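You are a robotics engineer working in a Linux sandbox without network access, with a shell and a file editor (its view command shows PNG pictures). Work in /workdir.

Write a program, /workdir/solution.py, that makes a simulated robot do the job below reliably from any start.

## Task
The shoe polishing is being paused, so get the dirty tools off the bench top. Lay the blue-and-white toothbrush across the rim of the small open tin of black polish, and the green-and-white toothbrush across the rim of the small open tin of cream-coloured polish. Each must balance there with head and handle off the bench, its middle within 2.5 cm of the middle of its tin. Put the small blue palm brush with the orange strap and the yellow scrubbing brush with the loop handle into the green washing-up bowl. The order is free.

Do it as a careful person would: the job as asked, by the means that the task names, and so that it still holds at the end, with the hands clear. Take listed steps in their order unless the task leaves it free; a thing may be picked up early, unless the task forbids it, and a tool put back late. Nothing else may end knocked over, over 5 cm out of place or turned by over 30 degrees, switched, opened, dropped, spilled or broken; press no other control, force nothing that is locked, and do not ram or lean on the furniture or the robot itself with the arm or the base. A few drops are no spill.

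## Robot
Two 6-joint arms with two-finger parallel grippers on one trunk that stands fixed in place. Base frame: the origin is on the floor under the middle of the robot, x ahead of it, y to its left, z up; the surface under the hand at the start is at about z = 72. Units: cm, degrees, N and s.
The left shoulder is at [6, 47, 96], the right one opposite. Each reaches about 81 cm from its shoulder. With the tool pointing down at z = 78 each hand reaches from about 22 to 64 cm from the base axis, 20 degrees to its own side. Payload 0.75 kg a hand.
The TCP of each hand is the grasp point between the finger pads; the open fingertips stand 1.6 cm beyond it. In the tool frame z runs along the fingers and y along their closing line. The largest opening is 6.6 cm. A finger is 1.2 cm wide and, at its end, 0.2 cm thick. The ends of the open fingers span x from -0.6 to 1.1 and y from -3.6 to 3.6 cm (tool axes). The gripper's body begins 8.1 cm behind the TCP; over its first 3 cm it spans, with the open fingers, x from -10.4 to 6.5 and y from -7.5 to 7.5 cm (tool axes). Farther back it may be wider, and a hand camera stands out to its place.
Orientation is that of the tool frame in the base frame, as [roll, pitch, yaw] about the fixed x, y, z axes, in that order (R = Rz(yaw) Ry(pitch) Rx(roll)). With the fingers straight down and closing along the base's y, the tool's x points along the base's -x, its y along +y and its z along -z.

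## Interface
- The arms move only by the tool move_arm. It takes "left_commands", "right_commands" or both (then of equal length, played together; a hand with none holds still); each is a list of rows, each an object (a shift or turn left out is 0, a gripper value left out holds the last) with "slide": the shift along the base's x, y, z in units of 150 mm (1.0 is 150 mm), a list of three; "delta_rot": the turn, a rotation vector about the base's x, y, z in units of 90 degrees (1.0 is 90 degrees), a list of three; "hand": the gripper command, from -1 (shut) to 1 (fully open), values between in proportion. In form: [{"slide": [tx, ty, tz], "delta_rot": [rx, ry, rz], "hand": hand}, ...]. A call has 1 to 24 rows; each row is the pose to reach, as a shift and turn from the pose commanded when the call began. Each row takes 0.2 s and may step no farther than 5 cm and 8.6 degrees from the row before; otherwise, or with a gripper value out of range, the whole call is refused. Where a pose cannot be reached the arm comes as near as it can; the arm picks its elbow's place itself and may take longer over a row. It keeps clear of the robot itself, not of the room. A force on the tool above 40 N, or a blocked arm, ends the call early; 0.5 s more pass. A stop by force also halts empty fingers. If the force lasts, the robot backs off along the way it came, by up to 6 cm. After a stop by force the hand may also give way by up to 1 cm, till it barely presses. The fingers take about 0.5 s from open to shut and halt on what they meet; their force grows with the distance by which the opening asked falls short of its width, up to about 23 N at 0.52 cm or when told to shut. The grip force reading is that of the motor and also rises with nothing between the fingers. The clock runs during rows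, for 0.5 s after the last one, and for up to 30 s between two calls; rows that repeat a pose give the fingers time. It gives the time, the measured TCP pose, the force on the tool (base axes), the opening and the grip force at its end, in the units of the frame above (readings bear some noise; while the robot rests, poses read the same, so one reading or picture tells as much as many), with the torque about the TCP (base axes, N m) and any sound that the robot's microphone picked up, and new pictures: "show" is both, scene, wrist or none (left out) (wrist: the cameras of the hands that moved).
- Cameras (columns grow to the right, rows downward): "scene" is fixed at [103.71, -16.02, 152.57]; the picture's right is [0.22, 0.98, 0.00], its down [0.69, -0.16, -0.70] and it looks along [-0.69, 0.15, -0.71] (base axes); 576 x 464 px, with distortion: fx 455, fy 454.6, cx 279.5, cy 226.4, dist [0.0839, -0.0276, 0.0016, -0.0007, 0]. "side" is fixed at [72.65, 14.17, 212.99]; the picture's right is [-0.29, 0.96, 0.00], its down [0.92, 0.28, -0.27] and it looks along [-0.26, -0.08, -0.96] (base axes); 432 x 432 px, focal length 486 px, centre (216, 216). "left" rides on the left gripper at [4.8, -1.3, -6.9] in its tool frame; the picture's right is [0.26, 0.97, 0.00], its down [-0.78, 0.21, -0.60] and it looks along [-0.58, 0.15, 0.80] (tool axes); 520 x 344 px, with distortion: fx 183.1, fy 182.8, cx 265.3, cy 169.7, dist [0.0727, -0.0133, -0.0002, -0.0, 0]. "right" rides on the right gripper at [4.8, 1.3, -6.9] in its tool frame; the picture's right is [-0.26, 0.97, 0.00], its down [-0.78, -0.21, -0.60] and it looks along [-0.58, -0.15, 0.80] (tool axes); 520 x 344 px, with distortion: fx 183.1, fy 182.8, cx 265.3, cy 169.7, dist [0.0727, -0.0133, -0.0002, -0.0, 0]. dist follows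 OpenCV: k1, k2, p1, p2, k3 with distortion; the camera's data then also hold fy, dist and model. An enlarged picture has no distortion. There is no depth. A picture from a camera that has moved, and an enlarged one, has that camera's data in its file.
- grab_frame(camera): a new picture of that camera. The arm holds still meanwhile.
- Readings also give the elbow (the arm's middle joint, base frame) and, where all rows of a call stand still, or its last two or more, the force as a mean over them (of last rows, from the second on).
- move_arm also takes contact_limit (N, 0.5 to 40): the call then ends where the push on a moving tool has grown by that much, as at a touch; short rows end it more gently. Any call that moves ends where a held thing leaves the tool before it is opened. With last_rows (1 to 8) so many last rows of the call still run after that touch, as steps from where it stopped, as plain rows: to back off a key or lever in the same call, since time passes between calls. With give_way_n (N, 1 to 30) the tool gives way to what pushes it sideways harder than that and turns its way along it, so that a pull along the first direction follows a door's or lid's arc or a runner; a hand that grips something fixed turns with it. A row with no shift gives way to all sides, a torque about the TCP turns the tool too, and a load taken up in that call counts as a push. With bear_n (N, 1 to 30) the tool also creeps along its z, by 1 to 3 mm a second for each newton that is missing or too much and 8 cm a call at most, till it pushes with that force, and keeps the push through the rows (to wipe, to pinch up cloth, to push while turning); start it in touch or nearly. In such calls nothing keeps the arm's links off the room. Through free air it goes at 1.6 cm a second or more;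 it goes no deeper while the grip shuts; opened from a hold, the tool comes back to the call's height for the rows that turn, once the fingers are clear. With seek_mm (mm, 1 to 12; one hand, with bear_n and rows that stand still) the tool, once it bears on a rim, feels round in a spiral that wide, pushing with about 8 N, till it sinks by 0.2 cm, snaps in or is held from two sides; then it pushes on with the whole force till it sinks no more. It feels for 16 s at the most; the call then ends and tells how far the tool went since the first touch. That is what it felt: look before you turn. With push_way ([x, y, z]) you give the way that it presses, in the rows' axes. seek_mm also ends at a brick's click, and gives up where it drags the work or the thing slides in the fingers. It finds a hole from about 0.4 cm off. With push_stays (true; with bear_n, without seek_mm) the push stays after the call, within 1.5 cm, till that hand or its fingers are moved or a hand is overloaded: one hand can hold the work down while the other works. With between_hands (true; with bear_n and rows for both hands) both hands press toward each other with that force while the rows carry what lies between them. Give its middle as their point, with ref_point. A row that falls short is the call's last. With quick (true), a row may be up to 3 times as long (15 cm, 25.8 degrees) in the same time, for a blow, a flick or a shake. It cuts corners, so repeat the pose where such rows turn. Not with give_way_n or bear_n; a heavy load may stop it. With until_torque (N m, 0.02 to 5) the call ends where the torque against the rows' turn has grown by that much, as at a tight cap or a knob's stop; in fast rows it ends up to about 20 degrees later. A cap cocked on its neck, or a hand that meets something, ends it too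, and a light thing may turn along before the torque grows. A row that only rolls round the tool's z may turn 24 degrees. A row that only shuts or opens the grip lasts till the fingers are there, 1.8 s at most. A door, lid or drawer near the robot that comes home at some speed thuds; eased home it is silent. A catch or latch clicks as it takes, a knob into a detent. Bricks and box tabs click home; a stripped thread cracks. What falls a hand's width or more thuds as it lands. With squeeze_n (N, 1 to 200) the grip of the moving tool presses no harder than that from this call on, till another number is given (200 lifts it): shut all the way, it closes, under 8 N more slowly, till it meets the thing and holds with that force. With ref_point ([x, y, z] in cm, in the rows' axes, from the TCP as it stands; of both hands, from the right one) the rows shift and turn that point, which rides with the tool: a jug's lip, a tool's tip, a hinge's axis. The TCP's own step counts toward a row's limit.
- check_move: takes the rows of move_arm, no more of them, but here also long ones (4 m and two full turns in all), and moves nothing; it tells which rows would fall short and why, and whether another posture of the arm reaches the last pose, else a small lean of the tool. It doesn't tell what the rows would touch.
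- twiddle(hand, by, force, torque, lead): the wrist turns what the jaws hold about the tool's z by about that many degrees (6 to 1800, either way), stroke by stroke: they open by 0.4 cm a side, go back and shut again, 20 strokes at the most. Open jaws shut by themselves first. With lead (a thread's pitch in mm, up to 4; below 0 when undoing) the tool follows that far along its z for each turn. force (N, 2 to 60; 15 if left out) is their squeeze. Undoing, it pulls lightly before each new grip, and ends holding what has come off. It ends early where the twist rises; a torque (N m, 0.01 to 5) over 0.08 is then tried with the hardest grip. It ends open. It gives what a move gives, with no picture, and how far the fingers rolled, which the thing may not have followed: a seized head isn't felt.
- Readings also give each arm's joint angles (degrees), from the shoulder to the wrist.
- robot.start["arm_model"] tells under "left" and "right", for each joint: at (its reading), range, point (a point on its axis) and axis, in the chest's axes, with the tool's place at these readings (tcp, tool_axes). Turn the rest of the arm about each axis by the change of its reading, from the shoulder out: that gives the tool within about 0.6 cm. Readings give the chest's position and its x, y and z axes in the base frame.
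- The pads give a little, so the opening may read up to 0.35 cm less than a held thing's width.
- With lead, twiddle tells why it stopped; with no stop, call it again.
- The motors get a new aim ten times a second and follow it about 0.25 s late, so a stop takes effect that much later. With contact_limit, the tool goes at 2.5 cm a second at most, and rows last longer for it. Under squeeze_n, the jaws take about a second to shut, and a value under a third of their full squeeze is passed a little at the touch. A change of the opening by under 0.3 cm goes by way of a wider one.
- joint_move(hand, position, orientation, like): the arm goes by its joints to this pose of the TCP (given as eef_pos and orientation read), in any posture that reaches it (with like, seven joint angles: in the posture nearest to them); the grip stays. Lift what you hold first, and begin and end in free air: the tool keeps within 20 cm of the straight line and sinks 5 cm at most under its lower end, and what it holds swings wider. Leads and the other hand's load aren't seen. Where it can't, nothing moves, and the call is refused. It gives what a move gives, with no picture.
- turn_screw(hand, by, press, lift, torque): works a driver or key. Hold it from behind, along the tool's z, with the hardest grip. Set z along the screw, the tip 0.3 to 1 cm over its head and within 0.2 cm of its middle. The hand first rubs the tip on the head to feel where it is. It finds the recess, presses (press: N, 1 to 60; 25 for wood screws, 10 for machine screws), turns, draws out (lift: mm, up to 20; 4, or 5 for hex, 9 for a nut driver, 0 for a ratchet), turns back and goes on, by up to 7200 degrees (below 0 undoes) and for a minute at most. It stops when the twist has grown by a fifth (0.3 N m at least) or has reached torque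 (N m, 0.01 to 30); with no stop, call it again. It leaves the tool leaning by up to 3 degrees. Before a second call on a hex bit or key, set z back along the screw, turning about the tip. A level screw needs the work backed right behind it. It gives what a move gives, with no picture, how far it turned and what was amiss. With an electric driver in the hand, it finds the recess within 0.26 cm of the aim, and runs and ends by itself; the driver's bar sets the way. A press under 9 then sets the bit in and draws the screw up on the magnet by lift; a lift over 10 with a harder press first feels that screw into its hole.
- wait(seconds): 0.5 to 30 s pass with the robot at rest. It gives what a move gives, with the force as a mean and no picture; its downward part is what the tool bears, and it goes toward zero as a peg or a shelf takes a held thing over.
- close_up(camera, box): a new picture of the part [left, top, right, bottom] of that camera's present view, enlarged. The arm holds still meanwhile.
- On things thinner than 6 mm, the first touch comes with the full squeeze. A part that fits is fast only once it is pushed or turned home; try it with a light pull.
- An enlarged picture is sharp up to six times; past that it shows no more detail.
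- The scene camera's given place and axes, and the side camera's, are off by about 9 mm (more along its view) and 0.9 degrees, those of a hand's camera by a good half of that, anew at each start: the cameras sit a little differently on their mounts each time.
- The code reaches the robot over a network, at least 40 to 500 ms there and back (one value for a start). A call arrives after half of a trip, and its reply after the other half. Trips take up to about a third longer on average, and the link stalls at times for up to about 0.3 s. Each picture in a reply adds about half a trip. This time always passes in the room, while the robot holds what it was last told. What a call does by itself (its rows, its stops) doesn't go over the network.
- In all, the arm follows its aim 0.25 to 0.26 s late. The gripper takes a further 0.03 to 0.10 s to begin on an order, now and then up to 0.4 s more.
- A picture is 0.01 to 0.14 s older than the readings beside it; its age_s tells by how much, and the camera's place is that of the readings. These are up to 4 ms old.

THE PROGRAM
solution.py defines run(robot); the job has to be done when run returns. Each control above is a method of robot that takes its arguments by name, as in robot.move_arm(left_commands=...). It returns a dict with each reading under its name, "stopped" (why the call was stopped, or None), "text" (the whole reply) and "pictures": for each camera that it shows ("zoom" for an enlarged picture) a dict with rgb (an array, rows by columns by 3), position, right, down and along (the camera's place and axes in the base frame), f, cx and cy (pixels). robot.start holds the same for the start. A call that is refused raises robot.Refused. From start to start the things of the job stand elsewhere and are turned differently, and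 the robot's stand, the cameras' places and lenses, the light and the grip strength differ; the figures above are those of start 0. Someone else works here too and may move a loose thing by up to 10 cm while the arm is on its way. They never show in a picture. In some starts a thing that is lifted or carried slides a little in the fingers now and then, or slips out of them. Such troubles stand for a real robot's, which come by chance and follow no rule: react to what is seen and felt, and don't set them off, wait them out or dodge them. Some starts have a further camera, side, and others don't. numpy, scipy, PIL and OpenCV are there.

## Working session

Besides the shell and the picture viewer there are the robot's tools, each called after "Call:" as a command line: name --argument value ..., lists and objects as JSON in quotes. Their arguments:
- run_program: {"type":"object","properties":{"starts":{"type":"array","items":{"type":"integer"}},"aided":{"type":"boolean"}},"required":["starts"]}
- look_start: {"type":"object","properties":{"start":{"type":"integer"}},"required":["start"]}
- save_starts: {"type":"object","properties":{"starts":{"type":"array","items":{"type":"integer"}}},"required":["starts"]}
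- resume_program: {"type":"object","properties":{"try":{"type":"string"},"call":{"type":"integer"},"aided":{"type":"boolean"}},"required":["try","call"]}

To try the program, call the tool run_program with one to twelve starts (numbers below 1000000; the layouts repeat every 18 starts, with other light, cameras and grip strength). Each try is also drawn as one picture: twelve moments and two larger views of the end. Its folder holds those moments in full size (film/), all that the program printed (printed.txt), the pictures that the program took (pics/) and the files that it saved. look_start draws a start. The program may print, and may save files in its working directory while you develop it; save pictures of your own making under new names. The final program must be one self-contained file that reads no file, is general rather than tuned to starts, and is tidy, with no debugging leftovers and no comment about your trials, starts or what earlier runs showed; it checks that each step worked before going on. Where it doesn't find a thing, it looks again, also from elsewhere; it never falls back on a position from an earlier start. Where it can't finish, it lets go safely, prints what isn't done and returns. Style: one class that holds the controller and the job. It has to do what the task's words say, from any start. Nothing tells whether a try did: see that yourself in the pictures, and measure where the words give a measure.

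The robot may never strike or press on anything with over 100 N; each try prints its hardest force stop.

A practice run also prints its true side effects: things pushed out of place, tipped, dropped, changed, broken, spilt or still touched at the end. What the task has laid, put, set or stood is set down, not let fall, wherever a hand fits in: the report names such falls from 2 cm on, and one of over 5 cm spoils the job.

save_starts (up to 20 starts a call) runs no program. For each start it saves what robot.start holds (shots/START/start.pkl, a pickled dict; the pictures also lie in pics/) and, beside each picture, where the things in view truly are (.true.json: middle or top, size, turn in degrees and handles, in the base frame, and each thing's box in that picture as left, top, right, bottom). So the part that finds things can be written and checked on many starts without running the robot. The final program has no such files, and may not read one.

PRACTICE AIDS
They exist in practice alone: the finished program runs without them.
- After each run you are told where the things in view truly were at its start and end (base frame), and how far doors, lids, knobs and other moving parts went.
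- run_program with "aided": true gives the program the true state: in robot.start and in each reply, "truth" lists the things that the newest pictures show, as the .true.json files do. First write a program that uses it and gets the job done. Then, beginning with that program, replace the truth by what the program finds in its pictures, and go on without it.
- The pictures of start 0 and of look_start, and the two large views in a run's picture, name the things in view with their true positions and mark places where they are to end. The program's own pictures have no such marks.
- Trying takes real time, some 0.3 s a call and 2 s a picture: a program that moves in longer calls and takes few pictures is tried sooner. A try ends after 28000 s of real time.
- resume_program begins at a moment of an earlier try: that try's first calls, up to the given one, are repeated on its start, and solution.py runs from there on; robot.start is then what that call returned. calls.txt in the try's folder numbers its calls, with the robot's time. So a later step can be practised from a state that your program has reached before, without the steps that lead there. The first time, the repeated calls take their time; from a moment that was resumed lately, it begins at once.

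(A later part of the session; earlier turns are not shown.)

Call:
run_program --starts '[55,2,4,6,9,11,14,17]' --aided true

```text
start 55: the program ran to its end; ended at 348 s after 240 calls; force stops 0; side effects: none; picture: runs/022_start55/film.png
truly, at the start (base frame, cm): toothbrush middle [42.2, 37.9, 72.8], turned -90.0 degrees; tin of black polish middle [50.3, 39.6, 73.0], turned 113.0 degrees; toothbrush middle [37.5, -31.5, 72.8], turned -90.0 degrees; tin of clear polish middle [50.1, -22.8, 73.0], turned 165.0 degrees; blue palm brush middle [30.2, 32.8, 73.4], turned 24.0 degrees; washing up bowl middle [40.0, 0.0, 79.5], turned -90.0 degrees; scrubbing brush middle [29.0, -38.4, 76.2], turned -72.0 degrees; bamboo lacing stick middle [62.0, 17.5, 72.2], turned 65.0 degrees
truly, at the end (base frame, cm): toothbrush middle [50.2, 38.8, 74.8], turned -70.0 degrees; tin of black polish middle [50.4, 39.5, 73.0], turned 113.0 degrees; toothbrush middle [49.8, -23.3, 74.8], turned -103.0 degrees; tin of clear polish middle [49.7, -22.9, 73.0], turned 166.0 degrees; blue palm brush middle [38.6, 3.8, 73.8], turned 29.0 degrees; washing up bowl middle [40.0, 0.0, 79.5], turned -90.0 degrees; scrubbing brush middle [39.5, -4.5, 76.6], turned 29.0 degrees; shoe cleaner spray trigger middle [55.9, -48.1, 90.0], turned to -0.0 degrees (shut 0.0, open 20.0); shoe cleaner spray middle [57.0, -51.0, 83.2], turned -70.0 degrees; sponge middle [60.0, -40.0, 73.6]
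truly, parts that move: shoe cleaner spray trigger turns from 0 (shut) to 20 (open) degrees: -0 at the start, -0 to -0 on the way, -0 at the end
!! NEAR palm brush [27.5 30. ] 30.0
!! #31 place lost palm brush
!! NEAR blue toothbrush [29. 26.] 240.0
!! #132 place lost blue toothbrush
!! NEAR green toothbrush [ 27.5 -50. ] 300.0
!! #194 place lost green toothbrush
REVIEW []

start 2: the program ran to its end; ended at 474 s after 327 calls; force stops 0; side effects: old toothbrush on the floor; old toothbrush was dropped, not set down; picture: runs/022_start2/film.png
truly, at the start (base frame, cm): toothbrush middle [48.2, 28.6, 72.8], turned -90.0 degrees; tin of black polish middle [58.8, 21.6, 73.0], turned 86.0 degrees; toothbrush middle [51.5, -40.2, 72.8], turned -90.0 degrees; tin of clear polish middle [65.9, -26.3, 73.0], turned 106.0 degrees; blue palm brush middle [31.4, 27.0, 73.4], turned -176.0 degrees; washing up bowl middle [37.5, -6.1, 79.5], turned -92.0 degrees; scrubbing brush middle [34.7, -47.8, 76.2], turned -91.0 degrees
truly, at the end (base frame, cm): tin of black polish middle [58.8, 21.6, 73.0], turned 86.0 degrees; toothbrush middle [65.8, -26.1, 74.8], turned 10.0 degrees; tin of clear polish middle [65.6, -26.3, 73.0], turned 106.0 degrees; blue palm brush middle [40.7, -1.4, 73.8], turned 116.0 degrees; washing up bowl middle [37.5, -6.1, 79.5], turned -92.0 degrees; scrubbing brush middle [37.5, -11.3, 76.6], turned -47.0 degrees; shoe cleaner spray trigger middle [61.0, -53.1, 90.0], turned to -0.0 degrees (shut 0.0, open 20.0); shoe cleaner spray middle [62.0, -56.0, 83.2], turned -70.0 degrees
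truly, parts that move: shoe cleaner spray trigger turns from 0 (shut) to 20 (open) degrees: -0 at the start, -0 to -0 on the way, -0 at the end
!! NEAR scrubbing brush [ 26. -46.] 240.0
!! #44 pick  the scrubbing brush has moved
!! NEAR blue toothbrush [26. 30.] 240.0
!! #116 place lost blue toothbrush
!! NEAR green toothbrush [ 30.5 -38. ] 270.0
!! #186 place lost green toothbrush
REVIEW ['blue toothbrush']
!! #239 pick lost blue toothbrush
REVIEW ['blue toothbrush']
!! #285 pick lost blue toothbrush
REVIEW ['blue toothbrush']
Not done: the blue toothbrush isn't at the black tin (the blue toothbrush can't be seen).

start 4: the program ran to its end; ended at 406 s after 259 calls; force stops 0; side effects: none; picture: runs/022_start4/film.png
truly, at the start (base frame, cm): toothbrush middle [42.8, 43.7, 72.8], turned -90.0 degrees; tin of black polish middle [49.8, 36.8, 73.0], turned 68.0 degrees; toothbrush middle [41.5, -26.6, 72.8], turned -90.0 degrees; tin of clear polish middle [52.8, -22.2, 73.0], turned -173.0 degrees; blue palm brush middle [35.1, 29.3, 73.4], turned 136.0 degrees; washing up bowl middle [41.6, 0.8, 79.5], turned -179.0 degrees; scrubbing brush middle [28.2, -22.6, 76.2], turned 133.0 degrees
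truly, at the end (base frame, cm): toothbrush middle [49.1, 36.4, 74.8], turned -110.0 degrees; tin of black polish middle [49.8, 36.8, 73.0], turned 68.0 degrees; toothbrush middle [52.0, -23.2, 74.8], turned -110.0 degrees; tin of clear polish middle [52.6, -22.3, 73.0], turned -173.0 degrees; blue palm brush middle [47.8, -0.9, 73.8], turned -29.0 degrees; washing up bowl middle [41.6, 0.8, 79.5], turned -179.0 degrees; scrubbing brush middle [36.9, 0.2, 76.6], turned 47.0 degrees; shoe cleaner spray trigger middle [56.0, -43.1, 90.0], turned to -0.0 degrees (shut 0.0, open 20.0); shoe cleaner spray middle [57.0, -46.0, 83.2], turned -70.0 degrees; sponge middle [60.0, -35.0, 73.6]
truly, parts that move: shoe cleaner spray trigger turns from 0 (shut) to 20 (open) degrees: -0 at the start, -0 to -0 on the way, -0 at the end
!! NEAR palm brush [27.5 42. ] 60.0
!! #9 pick  the palm brush has moved
!! NEAR scrubbing brush [ 26. -42.] 90.0
!! #74 place lost scrubbing brush
!! NEAR blue toothbrush [27.5 30. ] 240.0
!! #142 place lost blue toothbrush
!! NEAR green toothbrush [ 27.5 -24. ] 270.0
!! #211 place lost green toothbrush
REVIEW []

start 6: the program ran to its end; ended at 345 s after 229 calls; force stops 0; side effects: none; picture: runs/022_start6/film.png
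truly, at the start (base frame, cm): toothbrush middle [40.0, 34.9, 72.8], turned -90.0 degrees; tin of black polish middle [49.7, 24.9, 73.0], turned -149.0 degrees; toothbrush middle [40.7, -40.8, 72.8], turned -90.0 degrees; tin of clear polish middle [65.1, -23.4, 73.0], turned -32.0 degrees; blue palm brush middle [33.7, 32.4, 73.4], turned -55.0 degrees; washing up bowl middle [40.0, 0.0, 79.5], turned -90.0 degrees; scrubbing brush middle [29.2, -28.4, 76.2], turned -151.0 degrees; shoe cleaner spray trigger middle [55.9, -48.1, 90.0], turned to -0.0 degrees (shut 0.0, open 20.0)
truly, at the end (base frame, cm): toothbrush middle [48.8, 25.2, 74.8], turned -152.0 degrees; tin of black polish middle [49.6, 25.0, 73.0], turned -148.0 degrees; toothbrush middle [65.5, -23.9, 74.8], turned -1.0 degrees; tin of clear polish middle [64.4, -23.8, 73.0], turned -33.0 degrees; blue palm brush middle [39.2, 5.9, 73.8], turned -60.0 degrees; washing up bowl middle [40.0, 0.0, 79.5], turned -90.0 degrees; scrubbing brush middle [39.5, -5.4, 76.6], turned -150.0 degrees; shoe cleaner spray trigger middle [55.9, -48.1, 90.0], turned to -0.0 degrees (shut 0.0, open 20.0); shoe cleaner spray middle [57.0, -51.0, 83.2], turned -70.0 degrees; sponge middle [60.0, -40.0, 73.6]
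truly, parts that move: shoe cleaner spray trigger turns from 0 (shut) to 20 (open) degrees: -0 at the start, -0 to -0 on the way, -0 at the end
!! NEAR blue toothbrush [26. 32.] 240.0
!! #111 place lost blue toothbrush
!! NEAR green toothbrush [ 26. -46.] 120.0
!! #180 place lost green toothbrush
REVIEW []

start 9: the program ran to its end; ended at 359 s after 222 calls; force stops 0; side effects: none; picture: runs/022_start9/film.png
truly, at the start (base frame, cm): toothbrush middle [45.1, 39.1, 72.8], turned -90.0 degrees; tin of black polish middle [52.0, 32.4, 73.0], turned 114.0 degrees; toothbrush middle [45.2, -28.7, 72.8], turned -90.0 degrees; tin of clear polish middle [62.4, -22.4, 73.0], turned 163.0 degrees; blue palm brush middle [36.8, 33.3, 73.4], turned 20.0 degrees; washing up bowl middle [38.2, 3.2, 79.5], turned -168.0 degrees; scrubbing brush middle [32.2, -23.1, 76.2], turned 168.0 degrees; bamboo lacing stick middle [62.0, 17.5, 72.2], turned 65.0 degrees
truly, at the end (base frame, cm): toothbrush middle [50.9, 33.1, 74.8], turned 122.0 degrees; tin of black polish middle [51.7, 32.6, 73.0], turned 113.0 degrees; toothbrush middle [62.0, -22.4, 74.6], turned -10.0 degrees; tin of clear polish middle [62.0, -22.7, 73.0], turned 164.0 degrees; blue palm brush middle [44.6, 1.6, 73.8], turned -17.0 degrees; washing up bowl middle [38.2, 3.2, 79.5], turned -168.0 degrees; scrubbing brush middle [33.7, 1.8, 76.6], turned -126.0 degrees; shoe cleaner spray trigger middle [55.9, -48.1, 90.0], turned to -0.0 degrees (shut 0.0, open 20.0); shoe cleaner spray middle [57.0, -51.0, 83.2], turned -70.0 degrees; sponge middle [60.0, -40.0, 73.6]
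truly, parts that move: shoe cleaner spray trigger turns from 0 (shut) to 20 (open) degrees: -0 at the start, -0 to -0 on the way, -0 at the end
!! NEAR blue toothbrush [27.5 40. ] 120.0
!! #112 place lost blue toothbrush
!! NEAR green toothbrush [ 26. -30.] 120.0
!! #169 send slipped green toothbrush
REVIEW []

start 11: the program ran to its end; ended at 463 s after 317 calls; force stops 0; side effects: old toothbrush on the floor; old toothbrush was dropped, not set down; picture: runs/022_start11/film.png
truly, at the start (base frame, cm): toothbrush middle [44.3, 29.3, 72.8], turned -90.0 degrees; tin of black polish middle [57.4, 34.7, 73.0], turned -51.0 degrees; toothbrush middle [43.4, -39.3, 72.8], turned -90.0 degrees; tin of clear polish middle [57.4, -35.0, 73.0], turned 178.0 degrees; blue palm brush middle [31.0, 31.7, 73.4], turned -50.0 degrees; washing up bowl middle [45.6, -4.1, 79.5], turned 96.0 degrees; scrubbing brush middle [31.4, -47.7, 76.2], turned -96.0 degrees
truly, at the end (base frame, cm): tin of black polish middle [57.4, 34.7, 73.0], turned -51.0 degrees; toothbrush middle [56.3, -35.8, 74.8], turned -109.0 degrees; tin of clear polish middle [57.1, -35.2, 73.0], turned 179.0 degrees; blue palm brush middle [45.6, -3.3, 73.8], turned -23.0 degrees; washing up bowl middle [45.6, -4.1, 79.5], turned 96.0 degrees; scrubbing brush middle [45.9, -9.8, 76.6], turned -24.0 degrees; shoe cleaner spray trigger middle [61.0, -53.1, 90.0], turned to -0.0 degrees (shut 0.0, open 20.0); shoe cleaner spray middle [62.0, -56.0, 83.2], turned -70.0 degrees
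truly, parts that move: shoe cleaner spray trigger turns from 0 (shut) to 20 (open) degrees: -0 at the start, -0 to -0 on the way, -0 at the end
!! NEAR palm brush [26. 32.] 90.0
!! #9 pick  the palm brush has moved
!! NEAR blue toothbrush [27.5 30. ] 270.0
!! #112 place lost blue toothbrush
!! NEAR green toothbrush [ 27.5 -38. ] 240.0
!! #179 place lost green toothbrush
REVIEW ['blue toothbrush']
!! #228 pick lost blue toothbrush
REVIEW ['blue toothbrush']
!! #274 pick lost blue toothbrush
REVIEW ['blue toothbrush']
Not done: the blue toothbrush isn't at the black tin (the blue toothbrush can't be seen).

start 14: the program ran to its end; ended at 494 s after 349 calls; force stops 0; side effects: palm brush on the floor; palm brush was dropped, not set down; blue palm brush was let fall 69 cm into its place; picture: runs/022_start14/film.png
truly, at the start (base frame, cm): toothbrush middle [46.7, 35.2, 72.8], turned -90.0 degrees; tin of black polish middle [54.5, 40.7, 73.0], turned 146.0 degrees; toothbrush middle [51.3, -30.9, 72.8], turned -90.0 degrees; tin of clear polish middle [65.8, -20.4, 73.0], turned -128.0 degrees; blue palm brush middle [34.4, 24.4, 73.4], turned 102.0 degrees; washing up bowl middle [39.7, -1.0, 79.5], turned -178.0 degrees; scrubbing brush middle [38.8, -31.9, 76.2], turned -50.0 degrees
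truly, at the end (base frame, cm): toothbrush middle [54.4, 40.2, 74.8], turned -29.0 degrees; tin of black polish middle [54.5, 40.7, 73.0], turned 146.0 degrees; toothbrush middle [67.2, -20.8, 74.8], turned 9.0 degrees; tin of clear polish middle [65.8, -20.4, 73.0], turned -128.0 degrees; washing up bowl middle [39.3, -1.7, 79.5], turned -176.0 degrees; scrubbing brush middle [34.8, -3.4, 76.6], turned 46.0 degrees; shoe cleaner spray trigger middle [61.0, -48.1, 90.0], turned to -0.0 degrees (shut 0.0, open 20.0); shoe cleaner spray middle [62.0, -51.0, 83.2], turned -70.0 degrees
truly, parts that move: shoe cleaner spray trigger turns from 0 (shut) to 20 (open) degrees: -0 at the start, -0 to -0 on the way, -0 at the end
!! NEAR palm brush [24.5 22. ] 30.0
!! #32 place lost palm brush
!! NEAR blue toothbrush [29. 42.] 330.0
!! #137 place lost blue toothbrush
!! NEAR green toothbrush [ 32. -38.] 270.0
!! #211 place lost green toothbrush
REVIEW ['palm brush']
!! #260 pick lost palm brush
REVIEW ['palm brush']
!! #307 pick lost palm brush
REVIEW ['palm brush']
Not done: the palm brush isn't at the bowl (the palm brush can't be seen).

start 17: the program ran to its end; ended at 408 s after 261 calls; force stops 0; side effects: none; picture: runs/022_start17/film.png
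truly, at the start (base frame, cm): toothbrush middle [36.3, 36.2, 72.8], turned -90.0 degrees; tin of black polish middle [52.7, 44.6, 73.0], turned -166.0 degrees; toothbrush middle [45.5, -35.9, 72.8], turned -90.0 degrees; tin of clear polish middle [60.6, -17.3, 73.0], turned 156.0 degrees; blue palm brush middle [30.4, 27.8, 73.4], turned 103.0 degrees; washing up bowl middle [37.0, 5.8, 79.5], turned 174.0 degrees; scrubbing brush middle [30.7, -32.3, 76.2], turned 46.0 degrees
truly, at the end (base frame, cm): toothbrush middle [52.6, 44.2, 74.8], turned -82.0 degrees; tin of black polish middle [52.7, 44.6, 73.0], turned -166.0 degrees; toothbrush middle [61.1, -17.5, 74.8], turned 0.0 degrees; tin of clear polish middle [60.3, -17.5, 73.0], turned 156.0 degrees; blue palm brush middle [29.3, 9.5, 73.8], turned 24.0 degrees; washing up bowl middle [37.0, 5.8, 79.5], turned 174.0 degrees; scrubbing brush middle [38.7, 7.0, 76.6], turned -156.0 degrees; shoe cleaner spray trigger middle [56.0, -43.1, 90.0], turned to -0.0 degrees (shut 0.0, open 20.0); shoe cleaner spray middle [57.0, -46.0, 83.2], turned -70.0 degrees; sponge middle [60.0, -35.0, 73.6]
truly, parts that move: shoe cleaner spray trigger turns from 0 (shut) to 20 (open) degrees: -0 at the start, -0 to -0 on the way, -0 at the end
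!! NEAR scrubbing brush [ 26. -36.] 90.0
!! #66 place lost scrubbing brush
!! NEAR blue toothbrush [27.5 36. ] 240.0
!! #131 place lost blue toothbrush
!! NEAR green toothbrush [ 27.5 -40. ] 270.0
!! #196 place lost green toothbrush
!! #214 send slipped green toothbrush
REVIEW []
```

```bash
cd /workdir && ls && ls runs | tail -12 && ls runs/022_start2 runs/022_start2/film | head -40 && grep -n "EDGE" src/*.py
```

```text
dev
pics
runs
shots
solution.py
src
src_bak4
src_bak5
start0
020_start54
020_start55
020_start56
021_start55
022_start11
022_start14
022_start17
022_start2
022_start4
022_start55
022_start6
022_start9
runs/022_start2:
calls.txt
dbg.txt
film
film.png
log.pkl
pics
printed.txt
snaps.pkl
solution.py

runs/022_start2/film:
00_0s.png
01_26s.png
02_49s.png
03_87s.png
04_107s.png
05_137s.png
06_174s.png
07_214s.png
08_266s.png
09_359s.png
10_427s.png
11_474s.png
src/a_head.py:14:EDGE = 21.0             # its near edge
src/d_vision.py:148:        spots = spots[(spots[:, 0] > EDGE) & (np.hypot(spots[:, 0] - 6, np.abs(spots[:, 1]) - 47) < 70)]
src/f_job.py:331:        taken = (sample(1 - bare, project(self.aligned(view), cells)) > 0) & (cells[:, 0] > EDGE + 8)
src/f_job.py:403:            x, y, yaws = grid(np.arange(EDGE + 7, 56, 3), span(39, 3), np.arange(0, 360, 30)).T
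src/f_job.py:422:            gap = np.min([gap, self.clutter_gap(points).min(1), points[..., 0].min(1) - EDGE], axis=0)
```

```bash
cd /workdir && cat src/a_head.py src/b_geom.py src/c_models.py
```

```text
"""Clears a shoe-polishing bench: two brushes into the bowl, two toothbrushes onto their tins.

Things are found by matching the outlines of simple 3D shapes to colour contrast. A Kalman
filter keeps their places together with the errors of the cameras and of the arms' readings.
Grasp and set-down poses are chosen together, for reach and for clearance. Units: cm, degrees.
"""
from types import SimpleNamespace

import cv2
import numpy as np
from scipy.spatial.transform import Rotation

BENCH = 72.0            # height of the bench top
EDGE = 21.0             # its near edge
STAND = 18.3, 83.8      # the robot keeps its hands ahead of this x or above this z
UP = np.array([0.0, 0.0, 1.0])
SIDE = {"left": 1, "right": -1}


# ------------------------------------------------------------------ geometry

def unit(v):
    return v / np.maximum(np.linalg.norm(v, axis=-1, keepdims=True), 1e-9)


def wrap(angle, period=360.0):
    return (angle + period / 2) % period - period / 2


def rotation(vector):
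    """Matrix (or matrices) of a rotation vector in degrees."""
    return Rotation.from_rotvec(vector, degrees=True).as_matrix()


def rotvec(matrix):
    return Rotation.from_matrix(matrix).as_rotvec(degrees=True)


def about(axis, angle):
    """Rotation about the x (0), y (1) or z (2) axis by an angle or by each of several."""
    return rotation(np.multiply.outer(angle, np.eye(3)[axis]))


def heading(vector):
    return np.degrees(np.arctan2(vector[..., 1], vector[..., 0]))


def apply(axes, points):
    """Each of several rotations applied to one point or to each of several."""
    return axes @ points if points.ndim == 1 else points @ np.swapaxes(axes, -1, -2)


def grid(*axes):
    return np.stack(np.meshgrid(*axes, indexing="ij"), -1).reshape(-1, len(axes))


def span(half, step):
    n = int(half / step + 1e-6)
    return np.arange(-n, n + 1) * step


def ramp(x, low, high):
    return np.clip((x - low) / (high - low), 0, 1)


def rounded_box(half_x, half_y, radius, z):
    """Outline of a level rectangle with round corners."""
    a = np.radians(np.arange(7.5, 360, 15))
    c, s = np.cos(a), np.sin(a)
    return np.c_[np.sign(c) * (half_x - radius) + radius * c,
                 np.sign(s) * (half_y - radius) + radius * s, np.full(len(a), z)]


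def rod(*sections):
    """Convex body along x from its elliptic sections (x, half width, z, half height)."""
    a = np.radians(np.arange(0, 360, 30))
    return np.vstack([np.c_[np.full(len(a), x), w * np.cos(a), z + h * np.sin(a)]
                      for x, w, z, h in sections])


def mirrored(*points):
    return np.array([(x, s * y, z) for x, y, z in points for s in (1, -1)], float)


# ------------------------------------------------------------------ the things
# A shape's origin is the middle of its foot, and x runs along it.
#   parts   convex bodies, each with the colour features in which it stands out
#   spot    a point that is sure to have its main colour
#   level   the height at which its outline mostly runs
#   period  the turn after which it looks the same (0: it is round)
#   step    the step of the search
#   depth   how far from the outline colours are compared
#   slabs   its bulk, as upright prisms (half length, half width, corner radius, height)
#   grip    where the pads meet it, how far the fingertips go past that, the opening, its width
#           and how far along it the grip may be shifted
#   marks   points, with the colour that a true match has there
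#   rim     points on a bright line
#   least   the lowest edge quality and colour share of a match that is believed in a new place
#   doubt   how far off a good match may be
#   pitch   how steeply it leans on something, with one end on the bench
#   lift    how far that raises its middle

def shape(parts, spot, colour, level, period, step, depth, slabs, grip=None, marks=None, rim=None,
          least=(.67, .55), doubt=.12, pitch=0, lift=0):
    if marks is None:
        marks = [(core(parts[0][0]), colour)] if colour else []
    return SimpleNamespace(parts=parts, spot=np.array(spot, float), colour=colour, level=level,
                           period=period, step=step, depth=depth, slabs=slabs, grip=grip, marks=marks,
                           rim=rim, least=least, doubt=doubt, pitch=pitch, lift=lift,
                           top=max(slab[3] for slab in slabs))


def core(body):
    return np.vstack([body.mean(0) + k * (body - body.mean(0)) for k in (.3, .55, .8)])


def grip(point, past, opening, width, slack):
    return SimpleNamespace(point=np.array(point, float), past=past, opening=opening, width=width, slack=slack)


def toothbrush(colour, pitch=0):
    lift = 9.5 * np.sin(np.radians(abs(pitch)))
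    handle, butt, neck, head, ends, spot, held = (np.array(points) @ about(1, pitch).T + lift * UP for points in (
        rod((-6.9, .66, .45, .45), (-4.5, .73, .45, .45), (-2, .65, .45, .42), (0, .5, .42, .35)),
        rod((-9.5, .2, .45, .15), (-9, .58, .45, .4), (-6.9, .66, .45, .45)),
        rod((0, .5, .42, .35), (5.8, .35, .35, .25)),
        rod((5.4, .35, .35, .25), (6.3, .62, .6, .55), (9.4, .55, .6, .55)),
        grid([-8.6, -8, 2, 4, 6, 7, 8], [0], [.5]), (-3.5, 0, .5), (-1.6, 0, .45)))
    parts = [(handle, (colour,))] + [(part, ("light",)) for part in (butt, neck, head)]
    return shape(parts, spot, colour, level=.5 + lift, period=360, step=.4, depth=.55,
                 slabs=[(9.5, .7, .6, 1.3 + 2 * lift)], grip=grip(held, 1.0 if pitch else .45, 3.8, 1.25, 2.5),
                 marks=[(core(handle), colour), (ends, "pale")], least=(.58, .6), pitch=pitch, lift=lift)


def tin(colour, kinds, levels, rim=None):
    body = np.vstack([rounded_box(3.65, 3.65, 3.65, z) for z in levels])
    return shape([(body, kinds)], spot=(0, 0, 1.9), colour=colour, level=np.mean(levels), period=0, step=.5, depth=.9,
                 slabs=[(3.7, 3.7, 3.7, 2)], rim=rim)


def palm_brush():
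    back = np.vstack([rounded_box(3.8, 2.2, 1.5, 1.15), rounded_box(4.1, 2.45, 1.7, 1.8),
                      rounded_box(3.7, 2.1, 1.5, 2.45), rounded_box(2.6, 1.3, 1.2, 2.8)])
    ends = grid([-3, -2, 2, 3], span(1.4, .7), [2.4])
    strap = np.array([(0, y, 2.85 - .12 * y * y) for y in span(1.6, .53)])
    return shape([(back, ("very blue", "orange"))], spot=(2, 0, 2), colour="blue", level=2, period=180, step=.6,
                 depth=.9, slabs=[(4.1, 2.5, 1.5, 2.9)], grip=grip((0, 0, 1.8), 1.35, 6.6, 4.85, 1.5),
                 marks=[(ends, "blue"), (strap, "warm")], least=(.72, .75))


def scrubbing_brush(upright=True):
    plate = mirrored(*[(x, y, z) for z in (2.6, 3.5) for x, y in
                       ((-8.1, 1.9), (-7.5, 2.5), (4.3, 3.15), (5.7, 2.7), (8.1, .4))])
    loop = np.vstack([rod((-7.6, .6, 5, 1.5), (-6.8, 1.3, 5.5, 2), (5.2, 1.3, 5.4, 2), (6.4, .6, 4.6, 1.1)),
                      rod((-5.4, 1.35, 7.5, .9), (3.6, 1.35, 7.5, .9))])
    if upright:
        return shape([(plate, ("yellow",)), (loop, ("yellow",))], spot=(-1, 0, 7.5), colour="yellow", level=5,
                     period=360, step=.8, depth=.9, slabs=[(8.15, 3.15, 2.2, 3.6), (7.2, 1.35, 1.2, 8.4)],
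                     grip=grip((-.5, 0, 7.5), 2.0, 6.6, 2.6, 3), least=(.67, .79), doubt=.2)
    block = np.vstack([rounded_box(7.8, 2.9, 2.4, 3.5), rounded_box(7.3, 2.7, 2.4, .2)])
    block, loop, bar = ((points - 4.2 * UP) @ about(0, 106).T + 2.6 * UP
                        for points in (block, loop + [.6, 0, 0], grid(span(4.5, 1), [0], [7.4])))
    return shape([(block, ("yellow", "light")), (loop, ("yellow", "light"))], spot=bar.mean(0), colour="yellow",
                 level=3, period=360, step=.8, depth=.9, slabs=[(8.15, 4.4, 2, 6.2)],
                 grip=grip((0, 1.85, 5), 1.4, 6.6, 3.4, 3), marks=[(bar, "yellow")], least=(.67, .88), doubt=.3)


def spray_bottle():
    body = np.vstack([rounded_box(4.2, 2.5, 2.3, .5), rounded_box(4.5, 2.6, 2.4, 8.5), rounded_box(1.4, 1.4, 1.4, 14.5)])
    cap = np.vstack([rounded_box(1.6, 1.6, 1.6, z) for z in (15, 16.6)])
    return shape([(body, ("green",)), (cap, ("orange",))], spot=(0, 0, 11), colour="bottle", level=8, period=180,
                 step=.8, depth=1.0, slabs=[(6.5, 6.5, 6.5, 22.5)],
                 marks=[(core(body), "bottle"), (grid([0], [0], [15.4, 16.2]), "orange")], least=(.55, .55), doubt=1.2)


BOWL_RIM = np.vstack([rounded_box(16.9, 12.9, 8, 14), rounded_box(16.5, 12.5, 7.6, 14.7)])
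BOWL_FOOT = rounded_box(13, 9, 6, 0)
BOWL_MOUTH = rounded_box(15.2, 11.15, 6.2, 14.7)
BOWL_FLOOR = .5

SHAPES = {
    "bowl": shape([(BOWL_RIM, ("very green",))], spot=(0, 0, 14.5), colour=None, level=14.5, period=180, step=1.2,
                  depth=1.5, slabs=[(17, 13, 8, 15)], least=(.55, .55), doubt=.35),
    "spray bottle": spray_bottle(),
    "scrubbing brush": scrubbing_brush(),
    "palm brush": palm_brush(),
    "blue toothbrush": toothbrush("blue"),
    "green toothbrush": toothbrush("green"),
    "black tin": tin("black", ("neutral", "dark"), (.1, 1.95), rim=about(2, np.arange(0, 360, 6)) @ [3.6, 0, 2]),
    "cream tin": tin("cream", ("cream",), (1.95,)),
}
FALLEN = {"scrubbing brush": [scrubbing_brush(upright=False)],
          "blue toothbrush": [toothbrush("blue", pitch) for pitch in (-11, 11)],
          "green toothbrush": [toothbrush("green", pitch) for pitch in (-11, 11)]}
GOALS = {"palm brush": "bowl", "scrubbing brush": "bowl",
         "blue toothbrush": "black tin", "green toothbrush": "cream tin"}
```

```bash
cd /workdir && cat src/d_vision.py
```

```text
# ------------------------------------------------------------------ pictures

def make_view(picture):
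    """A picture freed of lens distortion, with its camera as given."""
    rgb = np.ascontiguousarray(picture["rgb"], np.uint8)
    lens = np.array([[picture["f"], 0, picture["cx"]],
                     [0, picture.get("fy", picture["f"]), picture["cy"]], [0, 0, 1]], float)
    known = np.ones(rgb.shape[:2], np.uint8)
    if picture.get("dist") is not None:
        dist = np.array(picture["dist"], float)
        rgb = cv2.undistort(rgb, lens, dist)
        known = (cv2.undistort(known * 255, lens, dist) > 250).astype(np.uint8)
    u, _, v = np.linalg.svd(np.array([picture[k] for k in ("right", "down", "along")], float))
    return SimpleNamespace(rgb=rgb, lens=lens, known=known, axes=u @ v,
                           eye=np.array(picture["position"], float))


def project(view, points):
    """Pixels of points; those behind the camera land far outside the picture."""
    m = (view.lens @ view.axes).astype(np.float32)
    c = (np.asarray(points, np.float32) - view.eye.astype(np.float32)) @ m.T
    return np.where(c[..., 2:] > .05, c[..., :2] / np.maximum(c[..., 2:], .05), np.float32(-1e4))


def sample(image, pixels):
    """Image values at pixels of any array shape, zero outside the picture."""
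    flat = pixels.reshape(-1, 2).astype(np.float32)
    padded = np.pad(flat, ((0, -len(flat) % 1024), (0, 0))).reshape(-1, 1024, 2)
    values = cv2.remap(image, padded, None, cv2.INTER_LINEAR)
    return values.reshape((-1,) + image.shape[2:])[:len(flat)].reshape(pixels.shape[:-1] + image.shape[2:])


def paint(mask, view, points, value, grow=0):
    """Fills the picture of a convex body into a mask."""
    depth = (points - view.eye) @ view.axes[2]
    points = points + np.maximum(.3 - depth, 0)[:, None] * view.axes[2]
    if depth.max() > .3:
        hull = cv2.convexHull(np.clip(project(view, points), -2e4, 2e4).round().astype(np.int32))
        cv2.fillConvexPoly(mask, hull, value)
        if grow:
            cv2.polylines(mask, [hull], True, value, 2 * grow + 1)


def bench_colour(view):
    """Mean RGB of the bare, lit bench top: the reference for this camera's colour cast."""
    points = grid(np.arange(24, 62, .7), np.arange(-55, 55, .7), [BENCH])
    rgb = sample(view.rgb, project(view, points)).astype(float)
    tint = np.log((rgb[:, ::2] + 6) / (rgb[:, 1:2] + 6))
    plain = (rgb.min(1) > 45) & (rgb.max(1) < 220) & (np.abs(tint).max(1) < .3)
    near = plain
    for radius in (.15, .08, .05):
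        near = plain & (np.linalg.norm(tint - np.median(tint[near], 0), axis=1) < radius)
    return np.median(rgb[near], 0)


def features(view, blur):
    """Colour features, scaled so that a step of 1 is a clear edge, and colour classes (0 to 1)."""
    rgb = cv2.GaussianBlur(view.rgb.astype(np.float32), (0, 0), blur) * (100 / view.white).astype(np.float32)
    r, g, b = np.moveaxis(np.log(rgb + 6), -1, 0)
    root = np.sqrt(rgb)
    light = (r + g + b) / 3 - np.float32(np.log(106))
    green, blue, yellow = np.minimum(g - r, g - b + .05), b - (r + g) / 2, np.minimum(r, g + .1) - b
    edges = {"light": light / .25,
             "dark": -light / .3,
             "neutral": (r - g) / .06,
             "green": green / .12,
             "very green": (rgb[..., 1] - rgb.mean(-1)) / 10,
             "blue": blue / .2,
             "very blue": (root[..., 2] - root[..., :2].mean(-1)) / .55,
             "orange": (r - g) / .3,
             "yellow": 1.2 * root[..., :2].min(-1) - .7 * root[..., 2],
             "cream": (light + 2 * np.clip(r - b, 0, .35)) / .35}
    lit_cream = ramp(light + 2 * np.clip(r - b, 0, .3), .1, .4) * ramp(r - g, -.02, .04)
    shaded_cream = ramp(r - b, .22, .32) * ramp(r - g, .04, .08) * ramp(r - g, .26, .2) * ramp(light, -1.3, -1)
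    classes = {"green": ramp(green, .04, .16),
               "bottle": ramp(g - b, .2, .45) * ramp(g - r, .05, .25),
               "blue": ramp(blue, .1, .3),
               "orange": ramp(r - g, .15, .35),
               "pale": ramp(np.maximum(green, blue), .3, .18),
               "warm": ramp(r - b, .15, .4),
               "yellow": ramp(yellow, .15, .35) * ramp(r - g - .3 * (g - b), .17, .11),
               "cream": np.maximum(lit_cream, shaded_cream) * ramp(r - b, .65, .55),
               "black": (ramp(r - g, .02, .045) * ramp(r - g, .25, .18) * ramp(np.abs(b - g), .12, .06)
                         * (.72 + .28 * ramp(light, -.1, -.4))),
               "bench": np.maximum(ramp(np.hypot(r - g, b - g), .11, .06) * ramp(light, .55, .4),
                                   ramp(light, -.5, -.8))}
    return edges, classes


def outline(model, origin, axes, eye):
    """Points on the visible outline of a placed shape, with their outward normals, by feature."""
    ahead = unit(origin + model.level * UP - eye)
    across = unit(np.cross(ahead, [.3, 1, .1]))
    frame = np.array([across, np.cross(ahead, across), ahead])

    def flat(points):
        c = (points - eye) @ frame.T
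        return (100 * c[:, :2] / np.maximum(c[:, 2:], .5)).astype(np.float32)

    bodies = [points @ axes.T + origin for points, _ in model.parts]
    rings = [body[cv2.convexHull(flat(body), returnPoints=False)[:, 0]] for body in bodies]
    found = {}
    for ring, (_, kinds) in zip(rings, model.parts):
        closed = np.vstack([ring, ring[:1]])
        sides = np.diff(closed, axis=0)
        normals = np.cross(sides, unit(ring - eye))
        way = np.r_[0, np.cumsum(np.linalg.norm(normals, axis=1) + 1e-6)]
        count = int(way[-1] / model.step) + 1
        at = (np.arange(count) + .5) * way[-1] / count
        i = np.searchsorted(way, at) - 1
        points = closed[i] + sides[i] * ((at - way[i]) / np.diff(way)[i])[:, None]
        keep = np.ones(count, bool)
        for other, (_, other_kinds) in zip(rings, model.parts):
            if other is not ring and other_kinds == kinds:
                polygon = flat(other)
                keep &= [cv2.pointPolygonTest(polygon, (float(u), float(v)), False) < 0 for u, v in flat(points)]
        found.setdefault(kinds, []).append(np.c_[points, unit(normals[i])][keep])
    return {kinds: np.vstack(rows) for kinds, rows in found.items()}


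def match(view, maps, known, model, origin, axes, shifts, depths, thin=1):
    """Merit, edge quality and visible share of a shape's outline at each shift of its place."""
    total, seen, count = 0, 0, 0
    for kinds, rows in outline(model, origin, axes, view.eye).items():
        points, normals = rows[::thin, :3], rows[::thin, 3:]
        for depth in depths:
            inner = project(view, (points - min(depth, .7 * model.depth) * normals) + shifts[:, None])
            outer = project(view, (points + depth * normals) + shifts[:, None])
            visible = (sample(known, inner) > .99) & (sample(known, outer) > .99)
            step = np.max([sample(maps[k], inner) - sample(maps[k], outer) for k in kinds], axis=0)
            total = total + (step / np.sqrt(1 + step * step) * visible).sum(1)
            seen = seen + visible.sum(1)
            count += len(points)
    return (total - .3 * seen) / count, total / np.maximum(seen, 1), seen / count


def locate(view, known, model, middle, radius, z, yaws=None, expected=None):
    """Matches, best first, of a shape that stands at height z within a radius of a place.

    `expected` is the turn with which it is expected at that very place, if it is."""
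    middle, near = np.array([middle[0], middle[1], z]), expected is not None
    pixel = np.linalg.norm(middle + model.level * UP - view.eye) / view.lens[0, 0]
    maps, classes = features(view, max(.7, .1 / pixel))
    known = known.astype(np.float32)
    spots = grid(*[span(radius + np.hypot(*model.spot[:2]), model.step)] * 2, [0]) + middle
    if not near:
        spots = spots[(spots[:, 0] > EDGE) & (np.hypot(spots[:, 0] - 6, np.abs(spots[:, 1]) - 47) < 70)]
    if model.colour:
        at = project(view, spots + model.spot[2] * UP)
        hidden = sample(known, at) < .99 if radius < 5 else False
        spots = spots[(sample(classes[model.colour], at) * sample(known, at) > .5) | hidden]
    rough = []
    for yaw in np.arange(0, model.period or 1, 7.5) if yaws is None else yaws:
        axes = about(2, yaw)
        origins = spots - axes @ model.spot * [1, 1, 0]
        origins = origins[np.linalg.norm(origins - middle, axis=1) <= radius]
        cells = np.floor((origins[:, :2] - middle[:2]) / 30 + .5) @ [1, 100]
        for cell in np.unique(cells):
            group = origins[cells == cell]
            centre = group.mean(0)
            merit = match(view, maps, known, model, centre, axes, group - centre,
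                          [max(model.depth, 2 * pixel)], thin=2)[0]
            rough.append((merit.max(), group[merit.argmax()], yaw))
    starts = [(middle, expected)] if near else []
    for _, origin, yaw in sorted(rough, key=lambda r: -r[0]):
        if len(starts) < 4 and all(np.linalg.norm(origin - o) > 1.2 or abs(wrap(yaw - y, model.period or 360)) > 25
                                   for o, y in starts):
            starts.append((origin, yaw))
    fits = [refine(view, maps, known, model, origin, yaw, pixel) for origin, yaw in starts]
    good = []
    for fit in fits:
        if model.rim is not None and pixel < .12:
            snap_to_rim(view, maps["light"], known, model.rim, fit, pixel)
        fit.shape, fit.view = model, view
        fit.colour = colour_share(view, classes, known, model, fit, unseen=near)
        stayed = near and np.linalg.norm(fit.origin - middle) < 1.5
        fit.score = (fit.quality - .45) * fit.colour * fit.visible ** (.5 if near else 1) + .05 * stayed
        quality, colour = model.least
        if (fit.score > .09 and fit.quality > (.55 if stayed else quality) and fit.colour > colour - .1 * near
                and fit.visible > (.15 if near and fit.quality > .9 else .25)):
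            good.append(fit)
    return sorted(good, key=lambda fit: -fit.score)


def reverses(fit, thing):
    """Whether a match has a thing's middle part where it was, but its ends the other way round."""
    was, now = (each.origin + about(2, each.yaw) @ each.shape.spot for each in (thing, fit))
    return np.hypot(*(now - was)[:2]) < 3 and abs(wrap(fit.yaw - thing.yaw, fit.shape.period or 1)) > 150


def refine(view, maps, known, model, origin, yaw, pixel):
    """Climbs to the nearest best match. A large shape may also seem a little nearer or farther."""
    depths = [max(.15, 1.2 * pixel), max(.6 * model.depth, 2 * pixel)]
    z, loose = origin[2], model.step > 1
    for scale in (1, 1, .5, .5, .25, .12):
        ray = origin + model.level * UP - view.eye
        shifts = grid(*[span(2, 1) * scale * model.step * .6] * 2, [0])
        if loose:
            shifts = np.vstack([shifts + k * scale * ray for k in (0, -.02, .02)])
        best = None
        for turn in (0, -4 * scale, 4 * scale) if model.period else (0,):
            merit, quality, visible = match(view, maps, known, model, origin, about(2, yaw + turn), shifts, depths)
            i = merit.argmax()
            if best is None or merit[i] > best.merit:
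                best = SimpleNamespace(origin=origin + shifts[i], yaw=yaw + turn, merit=merit[i],
                                       quality=quality[i], visible=visible[i])
        origin, yaw = best.origin, best.yaw
    ray = origin + model.level * UP - view.eye
    best.origin = origin + ray * (z - origin[2]) / ray[2]
    return best


def snap_to_rim(view, light, known, rim, fit, pixel):
    """Moves a match onto the thin bright line of a metal rim, if that shows."""
    size = 2 * int(.35 / pixel) + 1
    lines = cv2.morphologyEx(light, cv2.MORPH_TOPHAT, cv2.getStructuringElement(cv2.MORPH_ELLIPSE, (size, size)))
    lines = cv2.dilate(np.minimum(lines, 1), np.ones((3, 3))) * known
    shifts = grid(span(2, .1), span(2, .1), [0])
    share = sample(lines, project(view, rim + fit.origin + shifts[:, None])).mean(1)
    if share.max() > .6 * max(fit.visible, .3):
        fit.origin = fit.origin + shifts[share.argmax()]


def colour_share(view, classes, known, model, fit, unseen):
    """The least share to which the marked places of a matched shape have their colours."""
    shares = [1.0]
    for points, colour in model.marks:
        at = project(view, points @ about(2, fit.yaw).T + fit.origin)
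        visible = sample(known, at) > .99
        shares.append(sample(classes[colour], at)[visible].mean() if visible.any() else unseen)
    return min(shares)


# ------------------------------------------------------------------ the hand

def finger_edges(width):
    """Points and directions along the finger edges that a hand's camera sees (tool frame)."""
    points, directions = [], []
    for s in (-1, 1):
        corners = np.array([(1.52, 1.07, -1.5), (.85, -.13, 1.6), (.85, 0, 1.6), (-.22, 0, 1.6), (-1.07, 0, -3)])
        corners = (corners + [0, width / 2, 0]) * [1, s, 1]
        for i, at in ((0, np.linspace(0, .93, 20)), (2, np.linspace(.2, .8, 6)), (3, np.linspace(.05, 1, 20))):
            side = corners[i + 1] - corners[i]
            points.append(corners[i] + at[:, None] * side)
            directions.append(np.tile(s * unit(side), (len(at), 1)))
    return np.vstack(points), np.vstack(directions)


def finger_bodies(width):
    """Convex bodies (tool frame) that cover the fingers."""
    tip = [(.85, 0, 1.6), (-.25, 0, 1.6), (.85, .1, 1.6), (-1.9, 0, -7.5), (1.75, 0, -3), (1.85, 1.7, -3), (-1, 1.7, -3)]
    root = [(x, y, z) for x, z in ((1.8, -2.7), (2.8, -4.4), (3, -5.6), (2.6, -7.5), (-1.9, -7.5)) for y in (0, 2.6)]
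    return [(np.array(body) + [0, width / 2, 0]) * [1, s, 1] for body in (tip, root) for s in (-1, 1)]


def mount_error(view, tcp, axes, width):
    """Where a hand's camera truly sits, as a shift in the tool frame, from its fingers' edges."""
    edges, directions = finger_edges(width)
    best = np.zeros(3)
    for half, step, gap in ((1.8, .2, 4), (.3, .05, 2)):
        shifts = grid(*[span(half, step)] * 3) + best
        points = (edges - shifts[:, None]) @ axes.T + tcp
        at = project(view, points)
        normal = gap * unit(project(view, points + .02 * directions @ axes.T) - at)[..., ::-1] * [-1, 1]
        grey = cv2.GaussianBlur(np.log(view.rgb.mean(2, dtype=np.float32) + 12), (0, 0), gap / 2.5)
        best = shifts[np.clip(sample(grey, at + normal) - sample(grey, at - normal), -.5, .8).mean(1).argmax()]
    return best
```

```bash
cd /workdir && cat src/e_plan.py
```

```text
# ------------------------------------------------------------------ reach and clearance

DOWN = np.diag([-1.0, 1.0, -1.0])
TIP = np.array([.3, 0, 1.6])
BLOCKED = 1000.0
CLUTTER_HEIGHT = 11.0


def hand_spheres(hand, width):
    """The hand's bulk in the tool frame, as spheres of the fingers and of the rest."""
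    y, s = width / 2, -SIDE[hand]
    fingers = [((xa, k * (y + ya), za), (xb, k * (y + yb), zb), r) for k in (1, -1) for xa, ya, za, xb, yb, zb, r in
               ((.3, 0, 1.1, .3, .2, 0, .5), (.2, .4, -1.3, .2, .7, -3, 1.1), (.5, 1.1, -5, .5, 1.1, -7, 2))]
    body = [((1.7, -6.2, -9.7), (1.7, 6.2, -9.7), 1.6), ((-1.7, -6.2, -9.7), (-1.7, 6.2, -9.7), 1.6),
            ((-8.9, -.6, -11.5), (-8.9, .6, -11.5), 2.6), ((-3.5, 0, -12), (-6.5, 0, -12), 1.7),
            ((5.3, 1.4 * s, -7.6), (3.5, 1.4 * s, -8.6), 1.4), ((0, 0, -13), (0, 0, -20), 3.2)]
    return beads(fingers), beads(body)


def beads(capsules):
    """Rows (x, y, z, radius) of spheres that fill capsules (end, end, radius)."""
    return np.array([(*point, r) for a, b, r in capsules for point in
                     np.linspace(a, b, 2 + int(np.linalg.norm(np.subtract(a, b)) / 2.6))])


def hull_points(model):
    """Points on the edges of a shape's bulk, in its own frame."""
    points = []
    for half_x, half_y, radius, height in model.slabs:
        ring = rounded_box(half_x, half_y, radius, 0)[1::3]
        sides = grid(span(half_x - radius, 2.5), [-half_y, half_y], [0])
        points += [np.vstack([ring, sides]) + z * UP for z in ([height] if points else [0, height])]
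    return np.vstack(points)


def box_distance(points, half_x, half_y, radius):
    """Signed level distance from a rectangle with round corners."""
    qx, qy = np.abs(points[..., 0]) - (half_x - radius), np.abs(points[..., 1]) - (half_y - radius)
    return np.hypot(np.maximum(qx, 0), np.maximum(qy, 0)) + np.minimum(np.maximum(qx, qy), 0) - radius


def prism_distance(aside, above):
    return np.hypot(np.maximum(aside, 0), np.maximum(above, 0)) + np.minimum(np.maximum(aside, above), 0)


def distance_to(thing, points):
    """Distance of points from a thing; the bowl is hollow."""
    local = (points - thing.origin.astype(np.float32)) @ about(2, thing.yaw).astype(np.float32)
    z = local[..., 2]
    if thing.name == "bowl":
        out = box_distance(local, 15.2, 11.15, 6.2)
        wall = prism_distance(np.abs(out + 2.2 - .155 * np.minimum(z, 15)) - .25, z - 15)
        lip = prism_distance(np.abs(out - .9) - .95, np.abs(z - 14.4) - .6)
        return np.minimum(wall, lip)
    return np.min([prism_distance(box_distance(local, *slab[:3]), z - slab[3]) for slab in thing.shape.slabs], axis=0)


def posture(arm, tcp, axes):
    """For tool poses: the wrist, the elbow, the last joint's angle and the margin to the arm's limits."""
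    tool = axes[..., 2]
    wrist = tcp - arm.tool * tool
    span_ = wrist - arm.shoulder
    out = unit(span_ * [1, 1, 0])
    radius, length = np.hypot(span_[..., 0], span_[..., 1]), np.linalg.norm(span_, axis=-1)
    opening = np.arccos(np.clip((arm.upper ** 2 + length ** 2 - arm.fore ** 2) / (2 * arm.upper * length), -1, 1))
    rise = np.arctan2(span_[..., 2], radius) + opening
    elbow = arm.shoulder + arm.upper * (np.cos(rise)[..., None] * out + np.sin(rise)[..., None] * UP)
    fore = unit(wrist - elbow)
    hinge = unit(np.cross(fore, tool))
    bend = np.degrees(np.arccos(np.clip((fore * tool).sum(-1), -1, 1)))
    twist = np.degrees(np.arccos(np.clip((hinge * np.cross(UP, out)).sum(-1), -1, 1)))
    roll = np.degrees(np.arctan2(-(np.cross(hinge, axes[..., 1]) * tool).sum(-1), (hinge * axes[..., 1]).sum(-1)))
    margin = np.min([arm.upper + arm.fore - .7 - length, (np.degrees(rise) - 10) / 3, radius - 14, (bend - 10) / 3,
                     (120 - bend) / 3, (100 - twist) / 6, (168 - np.abs(roll)) / 5], axis=0)
    return SimpleNamespace(wrist=wrist, elbow=elbow, roll=roll, margin=margin)


def crowding(gap, wanted):
    """Cost of a gap that is smaller than wanted."""
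    return np.maximum(wanted - gap, 0) ** 2 * (1 + 2 / (np.maximum(gap, 0) + .3)) + BLOCKED * (gap < .1)


def grasps(model, awkward=False):
    """Ways to hold a shape: the tool's place and axes in its frame, with a cost for leaning.

    Awkward ones lean farther, lie off the middle, or are askew and turn it as the fingers shut."""
    held, k = model.grip, int(awkward)
    ways = grid([0, 180], span(48 + 8 * k, 8), span(10 + 10 * k, 10), span(20 * k, 10), span(k, 1))
    flip, lean, roll, skew, shift = ways[np.abs(ways[:, 2:4]).sum(1) <= 20].T
    axes = about(2, flip + skew) @ about(0, roll) @ about(1, lean) @ DOWN
    tcp = held.point + np.outer(shift, [held.slack, 0, 0]) + apply(axes, held.past * UP - TIP)
    corners = TIP + grid([-.55, .55], [-held.opening / 2, held.opening / 2], [0])
    lowest = (tcp[:, None] + apply(axes, corners))[..., 2].min(1)
    tcp[:, 2] += np.maximum(min(held.point[2] - held.past, .2) - lowest, 0)
    cost = (lean / 24) ** 2 + (roll / 7) ** 2 + (skew / 7) ** 2 + 4 * shift ** 2
    return [SimpleNamespace(tcp=p, axes=r, skew=s, cost=c) for p, r, s, c in zip(tcp, axes, skew, cost)]


def tool_pose(origin, yaw, grasp):
    """The tool's pose (or poses) when it holds a thing that stands at a place."""
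    turn = about(2, yaw)
    return origin + turn @ grasp.tcp, turn @ grasp.axes


def placed(thing, points):
    return points @ (about(2, thing.yaw) @ thing.lie).T + thing.origin


def arm_of(start, hand):
    """The shoulder's place and the lengths of an arm's links."""
    model = start["arm_model"][hand]
    shoulder, elbow, wrist = np.array(model["point"], float)[1::2]
    upper, fore, tool = np.linalg.norm([elbow - shoulder, wrist - elbow, model["tcp"] - wrist], axis=1)
    return SimpleNamespace(shoulder=shoulder + start["chest position"], upper=upper, fore=fore, tool=tool)
```

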